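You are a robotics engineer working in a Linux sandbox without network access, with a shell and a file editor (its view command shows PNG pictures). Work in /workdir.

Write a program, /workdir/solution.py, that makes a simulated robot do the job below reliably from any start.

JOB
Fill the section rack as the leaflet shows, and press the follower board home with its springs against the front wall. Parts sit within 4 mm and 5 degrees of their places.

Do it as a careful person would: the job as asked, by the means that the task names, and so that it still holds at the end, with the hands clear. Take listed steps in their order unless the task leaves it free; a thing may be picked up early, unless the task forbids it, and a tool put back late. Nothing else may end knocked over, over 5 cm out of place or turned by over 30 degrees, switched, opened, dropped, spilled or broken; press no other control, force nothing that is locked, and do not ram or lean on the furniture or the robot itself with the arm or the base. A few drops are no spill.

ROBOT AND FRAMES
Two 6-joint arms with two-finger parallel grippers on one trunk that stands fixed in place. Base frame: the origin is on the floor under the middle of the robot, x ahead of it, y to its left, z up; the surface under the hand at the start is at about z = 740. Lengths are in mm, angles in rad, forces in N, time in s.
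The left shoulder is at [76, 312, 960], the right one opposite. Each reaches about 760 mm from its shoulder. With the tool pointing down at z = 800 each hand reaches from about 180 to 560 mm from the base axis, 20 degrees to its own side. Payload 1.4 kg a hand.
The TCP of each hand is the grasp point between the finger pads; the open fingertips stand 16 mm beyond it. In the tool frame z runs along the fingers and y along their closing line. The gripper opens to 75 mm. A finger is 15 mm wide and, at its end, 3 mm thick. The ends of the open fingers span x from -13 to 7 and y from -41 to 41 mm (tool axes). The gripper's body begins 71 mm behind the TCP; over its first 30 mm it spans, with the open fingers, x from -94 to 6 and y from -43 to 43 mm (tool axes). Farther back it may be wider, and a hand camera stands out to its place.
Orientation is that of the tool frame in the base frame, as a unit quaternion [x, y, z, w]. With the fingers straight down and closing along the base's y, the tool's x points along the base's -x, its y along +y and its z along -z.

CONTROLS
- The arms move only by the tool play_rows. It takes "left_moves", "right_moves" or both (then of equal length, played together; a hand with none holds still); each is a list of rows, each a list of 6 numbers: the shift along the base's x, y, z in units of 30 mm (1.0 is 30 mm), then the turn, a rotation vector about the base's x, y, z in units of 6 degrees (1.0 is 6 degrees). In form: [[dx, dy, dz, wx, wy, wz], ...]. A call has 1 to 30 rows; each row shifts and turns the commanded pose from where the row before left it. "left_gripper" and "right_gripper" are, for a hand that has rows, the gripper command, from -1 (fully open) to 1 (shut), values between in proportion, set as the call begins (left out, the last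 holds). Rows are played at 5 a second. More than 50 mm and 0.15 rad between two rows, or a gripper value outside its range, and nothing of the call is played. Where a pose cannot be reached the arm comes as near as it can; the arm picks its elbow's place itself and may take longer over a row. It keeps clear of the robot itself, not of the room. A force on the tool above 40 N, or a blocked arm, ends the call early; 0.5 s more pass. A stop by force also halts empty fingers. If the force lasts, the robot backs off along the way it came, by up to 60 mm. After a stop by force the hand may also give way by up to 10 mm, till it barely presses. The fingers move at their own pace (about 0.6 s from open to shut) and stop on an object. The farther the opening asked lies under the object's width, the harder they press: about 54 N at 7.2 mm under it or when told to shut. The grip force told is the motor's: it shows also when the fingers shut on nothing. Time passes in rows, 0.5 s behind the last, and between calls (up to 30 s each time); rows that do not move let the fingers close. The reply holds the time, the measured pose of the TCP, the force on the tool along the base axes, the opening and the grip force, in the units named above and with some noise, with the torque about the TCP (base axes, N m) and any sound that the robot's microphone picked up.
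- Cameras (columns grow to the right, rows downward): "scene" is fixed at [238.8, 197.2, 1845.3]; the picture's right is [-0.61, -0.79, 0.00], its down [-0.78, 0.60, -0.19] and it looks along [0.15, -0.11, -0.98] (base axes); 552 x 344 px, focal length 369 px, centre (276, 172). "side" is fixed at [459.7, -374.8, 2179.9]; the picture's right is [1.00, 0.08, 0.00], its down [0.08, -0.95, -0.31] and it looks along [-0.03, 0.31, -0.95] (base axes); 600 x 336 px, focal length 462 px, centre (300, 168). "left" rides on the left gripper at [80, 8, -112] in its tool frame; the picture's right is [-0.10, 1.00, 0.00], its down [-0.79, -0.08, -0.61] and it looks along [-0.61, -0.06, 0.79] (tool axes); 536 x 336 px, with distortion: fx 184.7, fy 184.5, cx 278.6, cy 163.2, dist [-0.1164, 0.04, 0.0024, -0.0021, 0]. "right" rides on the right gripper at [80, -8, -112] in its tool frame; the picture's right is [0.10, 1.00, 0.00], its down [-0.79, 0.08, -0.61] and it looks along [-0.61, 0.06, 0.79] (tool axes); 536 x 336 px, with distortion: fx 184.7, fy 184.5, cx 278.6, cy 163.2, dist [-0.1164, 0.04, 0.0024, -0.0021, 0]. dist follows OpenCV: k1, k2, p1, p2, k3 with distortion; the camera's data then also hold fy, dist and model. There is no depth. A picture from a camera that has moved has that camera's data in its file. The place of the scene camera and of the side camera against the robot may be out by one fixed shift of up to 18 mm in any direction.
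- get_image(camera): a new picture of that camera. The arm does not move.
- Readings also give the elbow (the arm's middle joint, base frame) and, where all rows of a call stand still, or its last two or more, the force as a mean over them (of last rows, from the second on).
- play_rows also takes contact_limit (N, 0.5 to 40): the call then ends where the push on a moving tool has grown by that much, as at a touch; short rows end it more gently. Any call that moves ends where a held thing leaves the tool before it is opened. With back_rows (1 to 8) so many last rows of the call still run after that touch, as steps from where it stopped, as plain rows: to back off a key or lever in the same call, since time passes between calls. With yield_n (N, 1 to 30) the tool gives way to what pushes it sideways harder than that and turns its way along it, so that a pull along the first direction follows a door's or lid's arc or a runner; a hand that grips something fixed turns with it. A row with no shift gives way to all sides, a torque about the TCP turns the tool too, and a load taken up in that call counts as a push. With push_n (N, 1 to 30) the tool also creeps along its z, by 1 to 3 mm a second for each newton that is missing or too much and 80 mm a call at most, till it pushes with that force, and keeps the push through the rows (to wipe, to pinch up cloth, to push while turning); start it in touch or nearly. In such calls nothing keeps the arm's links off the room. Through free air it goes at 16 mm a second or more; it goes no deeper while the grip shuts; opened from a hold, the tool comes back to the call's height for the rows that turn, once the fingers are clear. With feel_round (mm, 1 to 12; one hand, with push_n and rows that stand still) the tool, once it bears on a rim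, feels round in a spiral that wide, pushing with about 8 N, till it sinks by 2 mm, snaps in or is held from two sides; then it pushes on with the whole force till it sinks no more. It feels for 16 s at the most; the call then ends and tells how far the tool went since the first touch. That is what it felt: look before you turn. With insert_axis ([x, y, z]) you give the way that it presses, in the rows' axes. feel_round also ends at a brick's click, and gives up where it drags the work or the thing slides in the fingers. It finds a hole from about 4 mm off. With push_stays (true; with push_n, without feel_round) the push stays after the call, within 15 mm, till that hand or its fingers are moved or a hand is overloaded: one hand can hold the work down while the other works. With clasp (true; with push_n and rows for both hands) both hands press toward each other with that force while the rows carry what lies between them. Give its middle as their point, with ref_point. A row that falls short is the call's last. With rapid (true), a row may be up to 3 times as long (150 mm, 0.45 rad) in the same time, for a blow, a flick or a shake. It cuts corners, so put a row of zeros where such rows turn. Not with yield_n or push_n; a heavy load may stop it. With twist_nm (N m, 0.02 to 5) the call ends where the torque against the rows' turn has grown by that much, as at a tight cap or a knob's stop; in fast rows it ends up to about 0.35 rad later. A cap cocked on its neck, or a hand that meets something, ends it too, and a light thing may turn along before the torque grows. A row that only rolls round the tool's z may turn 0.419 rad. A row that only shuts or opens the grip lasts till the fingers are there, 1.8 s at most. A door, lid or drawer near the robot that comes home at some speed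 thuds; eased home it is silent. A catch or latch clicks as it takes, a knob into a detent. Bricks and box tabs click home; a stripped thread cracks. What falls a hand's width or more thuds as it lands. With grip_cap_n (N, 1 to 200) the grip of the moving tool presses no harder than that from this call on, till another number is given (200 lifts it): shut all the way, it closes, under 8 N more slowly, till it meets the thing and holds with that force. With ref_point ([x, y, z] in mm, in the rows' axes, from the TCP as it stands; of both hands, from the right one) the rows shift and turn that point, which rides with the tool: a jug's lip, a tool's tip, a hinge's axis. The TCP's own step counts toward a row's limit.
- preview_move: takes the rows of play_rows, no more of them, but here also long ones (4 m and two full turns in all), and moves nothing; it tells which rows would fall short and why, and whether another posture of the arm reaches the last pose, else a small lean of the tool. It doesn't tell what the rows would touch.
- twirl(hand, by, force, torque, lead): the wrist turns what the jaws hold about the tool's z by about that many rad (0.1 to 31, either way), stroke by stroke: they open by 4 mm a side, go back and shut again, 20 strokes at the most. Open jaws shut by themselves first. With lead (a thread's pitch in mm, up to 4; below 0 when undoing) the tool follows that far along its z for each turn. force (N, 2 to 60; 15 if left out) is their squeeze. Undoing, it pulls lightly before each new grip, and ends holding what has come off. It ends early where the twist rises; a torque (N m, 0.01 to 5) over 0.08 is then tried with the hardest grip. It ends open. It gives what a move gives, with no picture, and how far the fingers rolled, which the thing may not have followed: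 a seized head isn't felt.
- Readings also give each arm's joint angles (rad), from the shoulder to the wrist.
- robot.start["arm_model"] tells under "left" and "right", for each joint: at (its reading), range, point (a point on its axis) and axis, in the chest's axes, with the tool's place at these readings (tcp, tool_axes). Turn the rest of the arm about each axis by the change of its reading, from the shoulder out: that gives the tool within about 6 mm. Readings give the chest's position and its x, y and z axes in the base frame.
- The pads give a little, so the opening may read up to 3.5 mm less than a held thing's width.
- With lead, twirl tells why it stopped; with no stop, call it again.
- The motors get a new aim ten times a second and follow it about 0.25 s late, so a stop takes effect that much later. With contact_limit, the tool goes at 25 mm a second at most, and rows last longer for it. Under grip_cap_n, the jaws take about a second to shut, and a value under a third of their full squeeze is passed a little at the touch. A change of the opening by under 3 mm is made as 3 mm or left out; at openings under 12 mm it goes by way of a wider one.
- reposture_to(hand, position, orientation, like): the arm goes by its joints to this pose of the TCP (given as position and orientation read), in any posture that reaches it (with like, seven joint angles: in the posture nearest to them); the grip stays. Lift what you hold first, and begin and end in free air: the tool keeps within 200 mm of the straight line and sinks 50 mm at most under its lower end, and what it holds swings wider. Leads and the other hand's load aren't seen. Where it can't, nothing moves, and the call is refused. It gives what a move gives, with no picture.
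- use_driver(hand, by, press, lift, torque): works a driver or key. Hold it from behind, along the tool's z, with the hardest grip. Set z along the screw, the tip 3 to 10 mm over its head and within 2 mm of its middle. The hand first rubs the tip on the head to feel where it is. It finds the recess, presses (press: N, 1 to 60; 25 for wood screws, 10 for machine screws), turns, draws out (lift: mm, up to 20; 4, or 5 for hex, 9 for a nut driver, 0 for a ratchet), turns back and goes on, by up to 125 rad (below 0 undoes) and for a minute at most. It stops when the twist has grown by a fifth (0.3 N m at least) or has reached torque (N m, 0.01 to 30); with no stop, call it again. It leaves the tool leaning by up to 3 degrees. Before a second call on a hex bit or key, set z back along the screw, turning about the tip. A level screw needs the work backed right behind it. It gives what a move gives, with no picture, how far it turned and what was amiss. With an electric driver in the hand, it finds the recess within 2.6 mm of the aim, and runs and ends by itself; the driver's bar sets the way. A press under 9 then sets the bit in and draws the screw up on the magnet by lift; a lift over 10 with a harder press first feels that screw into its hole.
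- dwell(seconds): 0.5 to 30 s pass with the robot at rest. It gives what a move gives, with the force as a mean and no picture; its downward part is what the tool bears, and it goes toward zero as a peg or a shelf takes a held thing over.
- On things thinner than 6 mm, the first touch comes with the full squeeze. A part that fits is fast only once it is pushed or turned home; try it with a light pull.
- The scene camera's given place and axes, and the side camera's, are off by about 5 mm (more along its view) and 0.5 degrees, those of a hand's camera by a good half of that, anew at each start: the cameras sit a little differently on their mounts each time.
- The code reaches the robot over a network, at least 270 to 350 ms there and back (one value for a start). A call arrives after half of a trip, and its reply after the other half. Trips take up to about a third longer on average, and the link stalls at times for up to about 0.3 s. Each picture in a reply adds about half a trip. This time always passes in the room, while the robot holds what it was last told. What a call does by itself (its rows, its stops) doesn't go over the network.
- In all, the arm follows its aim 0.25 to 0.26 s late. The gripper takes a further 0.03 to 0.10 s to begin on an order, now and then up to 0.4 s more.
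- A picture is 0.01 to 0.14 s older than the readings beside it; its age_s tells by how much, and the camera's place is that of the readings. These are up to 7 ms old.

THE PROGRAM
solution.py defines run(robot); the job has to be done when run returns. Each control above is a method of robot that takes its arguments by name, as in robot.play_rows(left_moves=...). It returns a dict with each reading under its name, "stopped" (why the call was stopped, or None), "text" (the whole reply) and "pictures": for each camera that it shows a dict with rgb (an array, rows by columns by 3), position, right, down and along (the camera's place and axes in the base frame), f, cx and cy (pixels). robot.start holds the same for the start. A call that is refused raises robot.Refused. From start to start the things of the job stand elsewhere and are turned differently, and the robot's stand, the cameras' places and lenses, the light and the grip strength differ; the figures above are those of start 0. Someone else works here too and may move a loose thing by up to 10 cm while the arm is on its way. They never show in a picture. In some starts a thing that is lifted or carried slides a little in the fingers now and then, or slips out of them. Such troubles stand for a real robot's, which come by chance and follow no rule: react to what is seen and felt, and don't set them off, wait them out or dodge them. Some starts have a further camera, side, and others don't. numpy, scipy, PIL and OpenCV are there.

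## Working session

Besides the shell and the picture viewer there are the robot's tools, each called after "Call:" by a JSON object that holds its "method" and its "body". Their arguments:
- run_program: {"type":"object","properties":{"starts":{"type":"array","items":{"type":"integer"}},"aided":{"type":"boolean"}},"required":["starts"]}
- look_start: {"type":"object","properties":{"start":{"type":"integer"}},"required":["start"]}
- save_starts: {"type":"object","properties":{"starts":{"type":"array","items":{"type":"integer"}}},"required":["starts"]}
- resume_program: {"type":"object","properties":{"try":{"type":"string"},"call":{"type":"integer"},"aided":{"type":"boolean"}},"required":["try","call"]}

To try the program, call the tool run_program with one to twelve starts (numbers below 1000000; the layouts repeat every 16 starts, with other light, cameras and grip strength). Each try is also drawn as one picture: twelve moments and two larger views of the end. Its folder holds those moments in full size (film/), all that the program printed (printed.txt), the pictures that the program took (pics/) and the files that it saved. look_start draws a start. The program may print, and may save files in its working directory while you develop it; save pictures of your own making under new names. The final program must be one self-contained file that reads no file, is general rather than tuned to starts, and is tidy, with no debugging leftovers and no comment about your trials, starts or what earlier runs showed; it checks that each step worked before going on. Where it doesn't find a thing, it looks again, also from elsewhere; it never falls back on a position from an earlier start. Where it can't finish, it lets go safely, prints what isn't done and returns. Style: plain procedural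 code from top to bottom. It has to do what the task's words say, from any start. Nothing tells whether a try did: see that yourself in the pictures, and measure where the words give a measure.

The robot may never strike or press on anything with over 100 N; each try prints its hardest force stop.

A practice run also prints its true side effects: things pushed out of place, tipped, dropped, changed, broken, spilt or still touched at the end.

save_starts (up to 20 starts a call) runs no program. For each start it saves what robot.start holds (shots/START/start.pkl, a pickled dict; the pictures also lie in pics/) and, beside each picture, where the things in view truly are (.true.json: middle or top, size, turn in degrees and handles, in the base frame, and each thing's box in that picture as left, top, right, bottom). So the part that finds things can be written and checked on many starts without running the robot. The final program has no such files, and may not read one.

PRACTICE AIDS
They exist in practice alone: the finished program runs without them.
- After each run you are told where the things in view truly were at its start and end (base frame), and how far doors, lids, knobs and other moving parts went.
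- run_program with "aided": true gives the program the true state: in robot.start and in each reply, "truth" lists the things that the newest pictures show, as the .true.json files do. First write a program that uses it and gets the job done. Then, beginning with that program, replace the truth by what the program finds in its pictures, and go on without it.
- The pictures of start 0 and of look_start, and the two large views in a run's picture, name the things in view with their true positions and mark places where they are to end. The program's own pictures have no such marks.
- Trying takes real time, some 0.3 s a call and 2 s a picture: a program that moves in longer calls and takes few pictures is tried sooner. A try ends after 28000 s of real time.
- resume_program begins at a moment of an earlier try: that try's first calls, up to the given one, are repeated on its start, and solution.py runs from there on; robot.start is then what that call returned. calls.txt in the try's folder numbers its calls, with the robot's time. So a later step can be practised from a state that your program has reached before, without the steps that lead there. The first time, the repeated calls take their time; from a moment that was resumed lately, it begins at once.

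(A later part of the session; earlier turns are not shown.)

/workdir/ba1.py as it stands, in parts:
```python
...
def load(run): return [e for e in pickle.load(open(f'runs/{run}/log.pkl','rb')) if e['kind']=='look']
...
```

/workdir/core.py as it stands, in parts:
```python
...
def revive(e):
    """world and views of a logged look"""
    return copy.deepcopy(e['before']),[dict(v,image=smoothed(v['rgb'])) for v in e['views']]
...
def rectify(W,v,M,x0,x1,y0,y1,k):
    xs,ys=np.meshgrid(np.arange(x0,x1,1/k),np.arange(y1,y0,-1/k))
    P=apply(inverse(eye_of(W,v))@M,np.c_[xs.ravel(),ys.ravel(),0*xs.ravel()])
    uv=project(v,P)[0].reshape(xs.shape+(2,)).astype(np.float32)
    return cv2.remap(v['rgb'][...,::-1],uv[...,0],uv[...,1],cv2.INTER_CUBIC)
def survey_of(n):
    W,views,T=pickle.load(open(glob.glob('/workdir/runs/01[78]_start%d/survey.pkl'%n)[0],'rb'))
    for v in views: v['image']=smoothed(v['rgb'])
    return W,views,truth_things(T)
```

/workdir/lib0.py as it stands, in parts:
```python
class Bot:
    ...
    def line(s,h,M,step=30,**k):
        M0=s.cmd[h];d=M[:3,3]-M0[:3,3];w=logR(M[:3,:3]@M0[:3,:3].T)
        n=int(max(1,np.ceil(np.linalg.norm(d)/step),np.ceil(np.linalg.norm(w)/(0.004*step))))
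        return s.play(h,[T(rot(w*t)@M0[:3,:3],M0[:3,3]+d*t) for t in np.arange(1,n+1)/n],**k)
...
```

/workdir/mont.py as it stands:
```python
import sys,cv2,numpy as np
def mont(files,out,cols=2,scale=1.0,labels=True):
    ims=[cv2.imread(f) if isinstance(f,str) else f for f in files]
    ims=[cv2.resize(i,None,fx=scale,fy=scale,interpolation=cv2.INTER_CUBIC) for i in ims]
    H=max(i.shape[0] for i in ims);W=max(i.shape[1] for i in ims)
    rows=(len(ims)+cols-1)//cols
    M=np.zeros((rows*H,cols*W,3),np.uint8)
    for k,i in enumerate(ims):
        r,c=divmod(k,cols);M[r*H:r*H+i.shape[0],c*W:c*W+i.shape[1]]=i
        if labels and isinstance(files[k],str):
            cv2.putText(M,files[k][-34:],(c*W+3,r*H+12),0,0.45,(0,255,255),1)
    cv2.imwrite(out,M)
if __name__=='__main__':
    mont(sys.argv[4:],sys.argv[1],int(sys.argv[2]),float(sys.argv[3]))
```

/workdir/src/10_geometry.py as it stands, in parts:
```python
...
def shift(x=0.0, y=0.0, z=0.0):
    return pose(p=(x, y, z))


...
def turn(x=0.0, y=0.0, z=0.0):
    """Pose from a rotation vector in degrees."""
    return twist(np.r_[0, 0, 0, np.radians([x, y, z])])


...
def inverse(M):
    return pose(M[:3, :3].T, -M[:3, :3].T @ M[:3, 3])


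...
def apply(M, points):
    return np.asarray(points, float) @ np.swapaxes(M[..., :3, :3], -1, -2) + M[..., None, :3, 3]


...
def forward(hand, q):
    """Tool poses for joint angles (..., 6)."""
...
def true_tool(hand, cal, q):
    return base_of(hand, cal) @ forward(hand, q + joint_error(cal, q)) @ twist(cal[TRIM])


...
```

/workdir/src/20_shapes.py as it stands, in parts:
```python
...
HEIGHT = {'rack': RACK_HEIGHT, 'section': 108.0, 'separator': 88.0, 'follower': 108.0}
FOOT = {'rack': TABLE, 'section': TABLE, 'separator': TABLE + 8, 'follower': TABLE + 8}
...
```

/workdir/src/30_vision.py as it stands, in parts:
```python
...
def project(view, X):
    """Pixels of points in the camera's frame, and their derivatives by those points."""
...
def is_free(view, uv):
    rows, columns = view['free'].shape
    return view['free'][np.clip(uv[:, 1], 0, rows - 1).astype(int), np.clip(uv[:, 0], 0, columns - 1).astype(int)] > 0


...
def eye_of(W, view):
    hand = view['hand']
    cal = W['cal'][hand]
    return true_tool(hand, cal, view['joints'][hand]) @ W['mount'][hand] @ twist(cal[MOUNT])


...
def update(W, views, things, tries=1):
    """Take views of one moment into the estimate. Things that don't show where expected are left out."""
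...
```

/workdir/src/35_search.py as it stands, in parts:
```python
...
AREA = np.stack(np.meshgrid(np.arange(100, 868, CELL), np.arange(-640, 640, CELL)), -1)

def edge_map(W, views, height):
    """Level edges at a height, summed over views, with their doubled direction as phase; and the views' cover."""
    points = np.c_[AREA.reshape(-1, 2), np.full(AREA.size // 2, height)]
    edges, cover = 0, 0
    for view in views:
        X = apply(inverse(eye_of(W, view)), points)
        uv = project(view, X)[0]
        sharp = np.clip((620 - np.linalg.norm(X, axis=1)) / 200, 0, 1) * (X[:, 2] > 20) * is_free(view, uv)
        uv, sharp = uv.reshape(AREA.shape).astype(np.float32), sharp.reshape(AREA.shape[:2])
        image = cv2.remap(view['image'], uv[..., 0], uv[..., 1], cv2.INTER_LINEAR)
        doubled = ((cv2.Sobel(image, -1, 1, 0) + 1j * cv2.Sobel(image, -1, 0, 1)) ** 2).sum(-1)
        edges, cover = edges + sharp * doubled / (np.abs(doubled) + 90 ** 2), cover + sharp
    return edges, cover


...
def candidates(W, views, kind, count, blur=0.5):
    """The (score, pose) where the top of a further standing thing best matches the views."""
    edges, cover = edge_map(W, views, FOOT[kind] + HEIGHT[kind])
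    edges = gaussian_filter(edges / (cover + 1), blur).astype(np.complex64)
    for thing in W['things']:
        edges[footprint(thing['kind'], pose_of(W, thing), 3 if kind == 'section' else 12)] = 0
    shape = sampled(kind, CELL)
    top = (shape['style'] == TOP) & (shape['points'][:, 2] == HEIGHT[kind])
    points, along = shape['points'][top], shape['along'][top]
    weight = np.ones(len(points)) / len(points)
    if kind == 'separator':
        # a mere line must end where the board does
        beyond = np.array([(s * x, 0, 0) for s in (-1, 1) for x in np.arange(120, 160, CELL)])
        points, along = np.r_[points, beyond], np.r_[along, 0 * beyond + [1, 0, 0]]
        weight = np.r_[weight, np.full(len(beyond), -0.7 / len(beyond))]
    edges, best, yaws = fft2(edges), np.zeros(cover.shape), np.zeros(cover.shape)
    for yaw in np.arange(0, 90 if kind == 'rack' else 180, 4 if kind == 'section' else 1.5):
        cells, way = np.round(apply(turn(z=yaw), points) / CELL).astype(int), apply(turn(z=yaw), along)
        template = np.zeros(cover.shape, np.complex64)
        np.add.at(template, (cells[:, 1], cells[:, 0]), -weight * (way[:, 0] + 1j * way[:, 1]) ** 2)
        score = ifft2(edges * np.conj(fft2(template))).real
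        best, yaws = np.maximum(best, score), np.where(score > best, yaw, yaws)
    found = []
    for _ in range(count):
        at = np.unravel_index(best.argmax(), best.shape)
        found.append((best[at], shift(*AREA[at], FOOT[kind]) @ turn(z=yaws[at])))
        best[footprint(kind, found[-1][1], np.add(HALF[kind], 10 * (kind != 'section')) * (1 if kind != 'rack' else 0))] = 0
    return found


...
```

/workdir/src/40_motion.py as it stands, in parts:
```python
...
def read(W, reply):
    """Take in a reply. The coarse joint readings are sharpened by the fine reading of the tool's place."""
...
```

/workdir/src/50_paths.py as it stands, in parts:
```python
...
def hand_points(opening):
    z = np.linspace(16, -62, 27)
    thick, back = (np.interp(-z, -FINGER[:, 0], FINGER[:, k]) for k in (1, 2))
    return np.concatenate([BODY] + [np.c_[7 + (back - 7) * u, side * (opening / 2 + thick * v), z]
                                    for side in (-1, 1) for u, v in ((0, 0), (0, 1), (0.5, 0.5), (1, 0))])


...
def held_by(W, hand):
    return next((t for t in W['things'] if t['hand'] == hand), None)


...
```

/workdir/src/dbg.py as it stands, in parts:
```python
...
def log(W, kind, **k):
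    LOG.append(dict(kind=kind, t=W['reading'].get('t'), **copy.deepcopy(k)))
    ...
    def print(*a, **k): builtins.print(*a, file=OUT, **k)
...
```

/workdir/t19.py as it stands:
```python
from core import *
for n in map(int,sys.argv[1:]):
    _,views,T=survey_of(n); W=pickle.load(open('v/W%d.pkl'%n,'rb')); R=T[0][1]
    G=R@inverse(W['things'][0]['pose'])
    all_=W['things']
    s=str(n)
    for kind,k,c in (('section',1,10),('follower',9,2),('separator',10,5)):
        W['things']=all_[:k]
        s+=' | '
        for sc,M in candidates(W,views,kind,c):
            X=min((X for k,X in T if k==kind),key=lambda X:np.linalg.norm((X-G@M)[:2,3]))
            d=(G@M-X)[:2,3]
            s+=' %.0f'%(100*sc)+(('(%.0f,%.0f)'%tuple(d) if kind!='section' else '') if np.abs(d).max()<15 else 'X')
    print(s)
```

```bash
cd /workdir && python3 - <<'EOF'
s=open('src/35_search.py').read()
s=s.replace('''def edge_map(W, views, height):
    """Level edges at a height, summed over views, with their doubled direction as phase; and the views' cover."""
    points = np.c_[AREA.reshape(-1, 2), np.full(AREA.size // 2, height)]''','''def edge_map(W, views, kind):
    """Edges at the height of a thing's top, summed over views, with their doubled direction as phase.

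    A separator's top is a thin light line."""
    points = np.c_[AREA.reshape(-1, 2), np.full(AREA.size // 2, FOOT[kind] + HEIGHT[kind])]''')
s=s.replace('''        doubled = ((cv2.Sobel(image, -1, 1, 0) + 1j * cv2.Sobel(image, -1, 0, 1)) ** 2).sum(-1)
''','''        if kind == 'separator':
            red, doubled = image[..., 0], 0
            for angle in np.arange(8) * np.pi / 8:
                sides = [cv2.warpAffine(red, np.c_[np.eye(2), [d * np.cos(angle), d * np.sin(angle)]], red.shape[::-1]) for d in (-RD, RD)]
                doubled = doubled + np.maximum(red - np.maximum(*sides), 0) * np.exp(2j * angle)
            doubled = RG * doubled
        else:
            doubled = ((cv2.Sobel(image, -1, 1, 0) + 1j * cv2.Sobel(image, -1, 0, 1)) ** 2).sum(-1)
''')
s=s.replace("    return edges, cover\n","    return edges / (cover + 1)\n")
s=s.replace("""    edges, cover = edge_map(W, views, FOOT[kind] + HEIGHT[kind])
    edges = gaussian_filter(edges / (cover + 1), blur).astype(np.complex64)
""","""    edges = gaussian_filter(edge_map(W, views, kind), blur).astype(np.complex64)
""").replace("cover.shape","edges.shape").replace("3 if kind == 'section' else 12","4")
s+='\nRD, RG = 2.0, 700\n'
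open('src/35_search.py','w').write(s)
s=open('t19.py').read().replace("(('section',1,10),('follower',9,2),('separator',10,5))","(('separator',10,5),)")
open('t19.py','w').write(s)
EOF
export OMP_NUM_THREADS=1 OPENBLAS_NUM_THREADS=1; python3 t19.py 48 49 50 51 52 53 54 55 > v/o1 & python3 t19.py 56 57 58 59 60 61 62 63 >v/o2; wait; cat v/o1 v/o2
```

```text
48 |  41(-1,2) 36(-2,3) 22(3,1) 10X 8X
49 |  26(4,2) 25(8,3) 15(1,2) 9X 9X
50 |  34(-0,2) 29(-0,1) 20(-7,3) 9X 8X
51 |  37(2,2) 30(2,1) 26(-1,1) 11X 10X
52 |  23(-0,1) 22(-3,0) 14(-7,1) 11X 9X
53 |  39(1,0) 19(-3,-1) 11X 9X 8X
54 |  20(-2,1) 17(0,2) 11X 11X 8X
55 |  42(-4,0) 38(-4,1) 23(-4,0) 11X 10X
56 |  45(-3,2) 42(-1,3) 32(-4,1) 11X 9X
57 |  34(4,2) 32(2,3) 19X 17(6,2) 12X
58 |  41(5,3) 31(5,2) 27(4,2) 12X 11X
59 |  28(0,-1) 27(-4,-0) 15(-8,1) 11X 8X
60 |  39(-4,3) 34(-2,2) 32(2,2) 9(-10,-10) 9X
61 |  36(-6,4) 28(-2,5) 22(-8,3) 11X 9X
62 |  41(-2,4) 34(2,3) 30(6,3) 10X 9X
63 |  26(3,3) 21(-12,2) 17(3,2) 15X 12X
```

```bash
cd /workdir && python3 - <<'EOF'
s=open('src/35_search.py').read()
a=s.index("        if kind == 'separator':\n            red"); b=s.index("    return edges / (cover + 1)")
s=s[:a]+'''        step = ((cv2.Sobel(image, -1, 1, 0) + 1j * cv2.Sobel(image, -1, 0, 1)) ** 2).sum(-1)
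        found = step / (np.abs(step) + 90 ** 2)
        if kind == 'separator':
            red, line = image[..., 0], 0
            for way in np.exp(1j * np.arange(8) * np.pi / 8):
                sides = [cv2.warpAffine(red, np.c_[np.eye(2), [d * way.real, d * way.imag]], red.shape[::-1]) for d in (-2, 2)]
                line = line + np.maximum(red - np.maximum(*sides), 0) * way ** 2
            found = 0.5 * found + line / (np.abs(line) + 12)
        edges, cover = edges + sharp * found, cover + sharp
'''+s[b:]
s=s.replace('\nRD, RG = 2.0, 700\n','')
open('src/35_search.py','w').write(s)
EOF
export OMP_NUM_THREADS=1 OPENBLAS_NUM_THREADS=1; python3 t19.py 48 49 50 51 52 53 54 55 > v/o1 & python3 t19.py 56 57 58 59 60 61 62 63 >v/o2; wait; cat v/o1 v/o2
cat > t18.py <<'EOF'
from core import *
ims=[]
for n in (53,54,57):
    _,views,T=survey_of(n); W=pickle.load(open('v/W%d.pkl'%n,'rb'))
    e=edge_map(W,views,'separator')
    im=np.clip(128-200*e.real,0,255).astype(np.uint8)[400:,50:300]
    ims.append(cv2.resize(cv2.cvtColor(im,cv2.COLOR_GRAY2BGR),None,fx=1.6,fy=1.6))
    print([(t['kind'][:3],t['pose'][:2,3].round()) for t in W['things'][9:]])
mont(ims,'v/a.jpg',3,1)
EOF
python3 t18.py
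```

```text
48 |  55(-1,2) 52(-4,3) 48(-1,1) 21X 19X
49 |  41(2,2) 38(1,2) 36(4,3) 25X 24X
50 |  46(-4,2) 45(-2,1) 43(-5,1) 23X 21X
51 |  51(2,2) 50(-0,3) 46(-1,1) 27X 22X
52 |  33(2,-1) 33(-7,1) 27(-3,0) 23X 21X
53 |  50(-1,0) 46(-3,-1) 22X 19X 19X
54 |  30(-8,3) 28(2,1) 27X 23X 21X
55 |  59(-4,0) 49(-4,1) 49(-4,0) 24X 22X
56 |  65(-1,2) 62(-1,3) 60(-4,1) 26X 23X
57 |  50(4,2) 41(2,3) 40(4,2) 26X 25X
58 |  53(3,3) 46(4,2) 45(3,2) 27X 23X
59 |  39(0,-1) 36(-6,1) 35(-2,-0) 25X 24X
60 |  54(-4,2) 53(-6,3) 48(-4,2) 21X 19(-10,-10)
61 |  50(-6,4) 48(-2,5) 44(-8,3) 26X 22X
62 |  56(-2,4) 54(-0,3) 49(-0,3) 24X 20X
63 |  38(-1,2) 37(-8,2) 36(1,3) 27X 26X
[('sep', array([367., 369.])), ('sep', array([368., 412.])), ('sep', array([366., 438.]))]
[('fol', array([ 431., -209.])), ('sep', array([552., 191.])), ('sep', array([431., 537.])), ('sep', array([539., 153.]))]
[('fol', array([ 479., -262.])), ('sep', array([483., 421.])), ('sep', array([483., 489.])), ('sep', array([648.,  59.]))]
```

View /workdir/v/a.jpg

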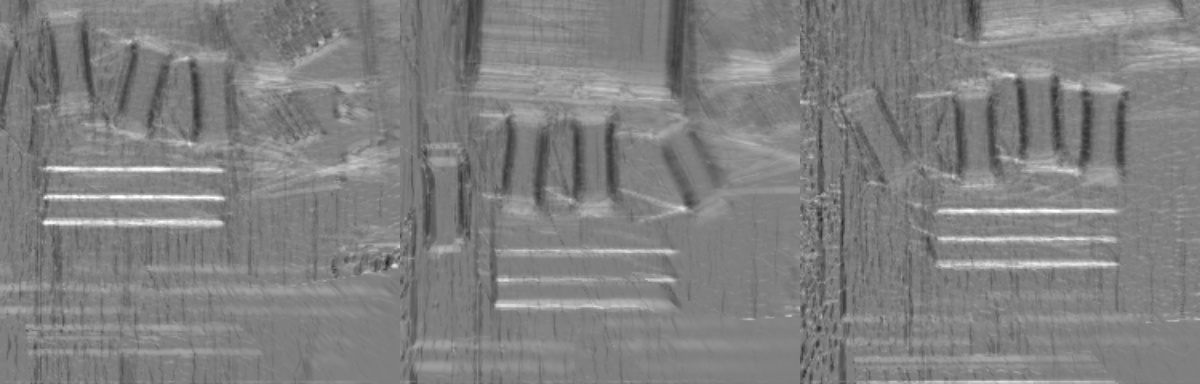

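```bash
cd /workdir && cat > t20.py <<'EOF'
from core import *
ims=[]
for n in (48,51,58,61):
    _,views,T=survey_of(n); W=pickle.load(open('v/W%d.pkl'%n,'rb'))
    f=[t for t in W['things'] if t['kind']=='follower'][0]; M=f['pose']
    if M[1,1]<0: M=M@turn(z=180)
    for i in (11,13,14,15,12):
        s=np.sign(apply(inverse(M),[eye_of(W,views[i])[:3,3]])[0,1])
        im=rectify(W,views[i],M@shift(y=5*s)@turn(x=90),-130,130,-15,125,1.4).copy()
        cv2.putText(im,'%d %d %+d'%(n,i,s),(3,14),0,0.5,(0,255,255),1); ims.append(im)
mont(ims,'v/a.jpg',5,1)
EOF
python3 t20.py
```

```text
(no output)
```

View /workdir/v/a.jpg

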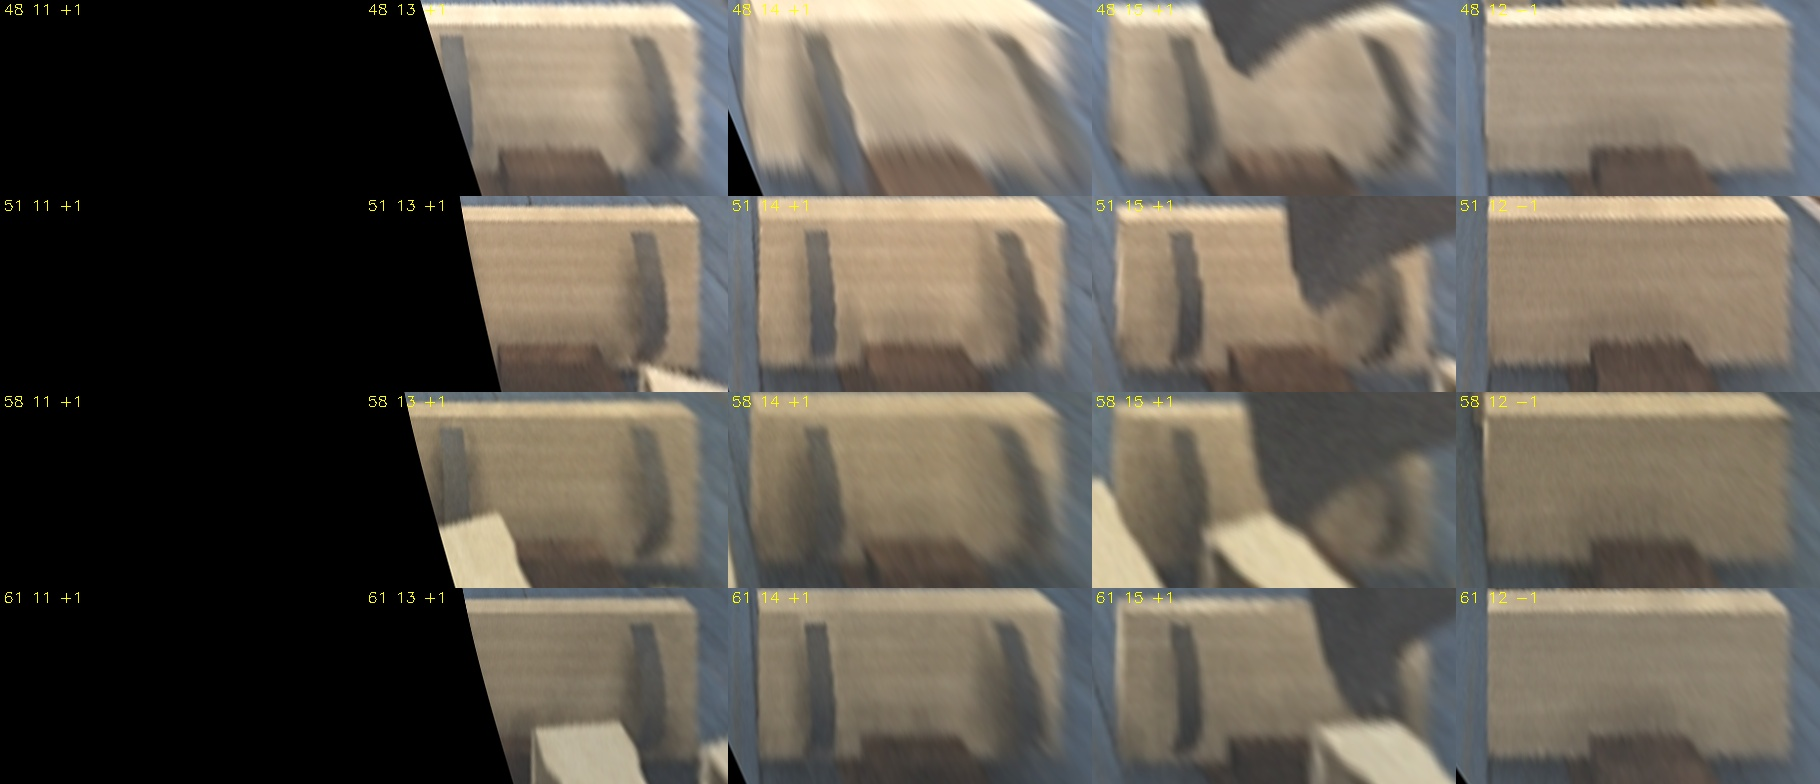

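```bash
cd /workdir && cat > t21.py <<'EOF'
from core import *
for run in ['016_start5','016_start13','016_start14']:
    L=pickle.load(open('runs/%s/log.pkl'%run,'rb'))
    for i,e in enumerate(L):
        if e['kind']=='follow' and e['n']==4 and e['load']=='separator' and L[i+1]['kind']=='look' and L[i+1]['tag']=='dip':
            d=np.degrees; W,views=revive(L[i+1]); t=held_by(W,e['hand'])
            def low(q):
                M=inverse(W['things'][0]['pose'])@true_tool(e['hand'],W['cal'][e['hand']],q)@t['pose']; return apply(M,[[0,0,0]])[0]
            a,g,b=low(e['start']),low(e['goal']),low(e['end'])
            update(W,views,W['things'],2); c=low(e['end'])
            print(run[9:],'miss',d(e['end']-e['goal']),'plan',g-a,'joint drift',b-g,'look',c-b)
L=pickle.load(open('runs/016_start5/log.pkl','rb'))
W,_=revive([e for e in L if e['kind']=='look' and e['tag']=='line'][-1])
from scipy.spatial.distance import cdist
for e in L[-60:]:
    if e['kind']=='follow' and np.abs(e['end']-e['goal']).max()>0.02:
        P=apply(forward(e['hand'],e['end']),hand_points(1)); Q=apply(forward('right',W['joints']['right']),hand_points(75))
        print(cdist(P,Q).min().round(),end=' ')
EOF
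python3 t21.py
```

```text
5 miss [ 0.05 -0.48  0.12 -0.08  0.02  0.  ] plan [ -1.63  -2.01 -11.77] joint drift [0.64 0.33 2.95] look [ 0.09 -0.22  0.73]
5 miss [ 0.05 -0.37  0.15 -0.18 -0.02  0.  ] plan [ -1.64  -2.03 -11.94] joint drift [0.87 0.33 1.95] look [-0.1  -0.08 -0.04]
5 miss [-0.13 -0.32  0.05 -0.35 -0.2   0.  ] plan [ -1.85  -2.29 -11.77] joint drift [1.33 1.9  2.06] look [ 0.82 -0.52 -0.23]
5 miss [ 0.02 -0.22  0.2  -0.16  0.05 -0.11] plan [ -1.98  -1.83 -11.17] joint drift [0.03 0.25 0.58] look [1.87 0.79 0.13]
5 miss [-0.12 -0.24  0.19 -0.49 -0.12 -0.11] plan [ -2.24  -2.   -10.94] joint drift [1.26 1.74 0.57] look [ 1.27 -1.08 -0.05]
5 miss [-0.02 -1.64 -0.03  0.03 -0.04  0.01] plan [-2.12 -1.55 -9.81] joint drift [2.12 1.53 9.78] look [ 0.35 -0.1   0.28]
5 miss [-0.01 -0.67  0.05 -0.09 -0.11  0.  ] plan [ -2.23  -1.64 -10.4 ] joint drift [1.34 0.46 3.66] look [-0.29 -1.16 -0.43]
5 miss [-0.13 -0.48  0.15 -0.07  0.07  0.01] plan [ -2.29  -1.7  -10.68] joint drift [-0.49  1.    2.21] look [-0.31  0.12  0.55]
5 miss [ 0.01 -2.48 -0.01 -0.01 -0.   -0.  ] plan [ -3.45  -2.59 -14.43] joint drift [ 3.56  2.59 14.43] look [0.06 0.52 0.03]
5 miss [ 0.01 -1.5  -0.   -0.05 -0.01 -0.  ] plan [ -2.21  -1.63 -10.2 ] joint drift [2.16 1.55 8.78] look [ 1.29 -0.43  0.65]
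5 miss [ 0.03 -3.12  0.06 -0.    0.02 -0.  ] plan [ -3.73  -2.66 -18.49] joint drift [ 3.58  2.45 18.36] look [-0.14  0.01 -0.32]
5 miss [ 0.04 -1.61  0.08 -0.1   0.03 -0.01] plan [-2.07 -1.49 -9.55] joint drift [2.23 1.5  9.15] look [-0.21  0.46  0.32]
13 miss [-0.01 -0.02  0.09 -0.13 -0.11 -0.01] plan [ -1.31  -2.12 -13.34] joint drift [ 0.5   0.12 -0.03] look [-0.26 -0.18 -0.06]
13 miss [ 0.03 -0.2   0.25 -0.35 -0.13  0.01] plan [ -1.29  -2.12 -11.68] joint drift [1.22 0.45 0.81] look [0.59 0.12 0.69]
13 miss [ 0.   -0.33  0.05 -0.15 -0.    0.01] plan [ -1.5   -1.7  -11.35] joint drift [0.72 0.84 2.42] look [-0.16 -0.67  0.01]
13 miss [-0.08 -0.18  0.19 -0.25  0.01  0.  ] plan [ -1.61  -1.87 -10.72] joint drift [-0.07  1.03  0.63] look [ 0.84 -0.23 -0.33]
13 miss [ 0.02 -0.37  0.17 -0.1   0.01 -0.  ] plan [ -1.87  -1.75 -11.67] joint drift [0.33 0.16 1.97] look [ 1.   -0.    0.09]
13 miss [ 0.   -0.1  -0.01 -0.3  -0.29 -0.17] plan [ -2.05  -1.9  -11.04] joint drift [2.31 0.67 0.71] look [ 0.06 -0.49  0.47]
14 miss [ 0.02 -0.31 -1.22  0.19 -0.01  0.  ] plan [ -1.52  -1.94 -14.07] joint drift [2.86 3.58 8.83] look [-2.65  2.01  2.44]
14 miss [-0.04 -0.34 -0.72  0.62  0.01  0.11] plan [ -1.19  -1.56 -10.75] joint drift [-0.11  0.28  6.09] look [ 0.82 -0.48  0.69]
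14 miss [-0.02 -0.29  0.43 -0.47 -0.17  0.01] plan [-0.69 -0.91 -6.01] joint drift [1.16 0.81 0.92] look [-5.95 -1.16 -0.81]
14 miss [ 0.02  0.09  0.   -0.02 -0.    0.05] plan [ -1.44  -1.95 -13.71] joint drift [ 0.08 -0.26 -0.83] look [0.25 0.38 0.21]
14 miss [-0.07 -0.    0.11 -0.3  -0.18 -0.  ] plan [ -1.34  -1.77 -10.83] joint drift [ 0.77  0.82 -0.17] look [-0.45 -0.01  0.01]
14 miss [-0.01 -0.61 -0.03  0.02 -0.    0.  ] plan [ -1.39  -1.51 -10.4 ] joint drift [0.67 0.83 5.08] look [-0.36  0.51  0.89]
14 miss [ 0.01 -0.66  0.32 -0.36 -0.   -0.05] plan [ -1.64  -1.77 -12.43] joint drift [1.15 1.2  4.06] look [-0.3   0.13 -0.1 ]
14 miss [-0.04 -1.12  0.1  -0.1   0.01  0.  ] plan [-1.27 -1.39 -9.63] joint drift [1.02 1.64 8.72] look [0.61 0.05 0.48]
14 miss [-0.05 -0.42  0.43 -0.31  0.02 -0.12] plan [-1.18 -1.3  -8.97] joint drift [-0.09  0.82  1.54] look [-0.17 -0.68 -0.65]
14 miss [-0.04 -0.23  0.06 -0.29 -0.21 -0.11] plan [ -1.86  -2.05 -12.46] joint drift [1.57 1.14 1.79] look [ 1.4  -0.29 -0.05]
14 miss [ 0.06 -0.49  0.02 -0.08  0.09  0.01] plan [ -1.8   -1.48 -11.02] joint drift [0.95 0.68 3.56] look [ 1.08  0.01 -0.14]
14 miss [-0.05 -0.74  0.04 -0.05 -0.1  -0.01] plan [ -2.24  -1.8  -12.03] joint drift [1.14 0.87 5.41] look [-0.47 -0.02  0.17]
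4.0 8.0 6.0 10.0 6.0 6.0 6.0 6.0 9.0 9.0 
```

```bash
cd /workdir && cat > t22.py <<'EOF'
from core import *
ims=[]
n=60
_,views,T=survey_of(n); W=pickle.load(open('v/W%d.pkl'%n,'rb'))
for z in (840,860,880,900):
    acc=0;cnt=0
    for i in (1,2,3,4,7,9,10,11,12,15):
        v=views[i]
        xs,ys=np.meshgrid(np.arange(-500,500,2.),np.arange(300,0,-2.))
        X=apply(inverse(eye_of(W,v)),np.c_[ys.ravel(),xs.ravel(),z+0*xs.ravel()])
        uv=project(v,X)[0]; ok=(is_free(v,uv)&(X[:,2]>20)).reshape(xs.shape)
        uv=uv.reshape(xs.shape+(2,)).astype(np.float32)
        im=cv2.remap(v['image'][...,::-1].copy(),uv[...,0],uv[...,1],cv2.INTER_LINEAR)
        acc=acc+im*ok[...,None]; cnt=cnt+ok[...,None]
    im=np.clip(acc/np.maximum(cnt,1)*1.6,0,255).astype(np.uint8)
    for x in (100,150,200): cv2.line(im,(0,(300-x)//2),(20,(300-x)//2),(0,0,255),1)
    cv2.putText(im,str(z),(30,14),0,0.5,(0,255,255),1); ims.append(im)
mont(ims,'v/a.jpg',2,1.7)
EOF
python3 t22.py
```

```text
(no output)
```

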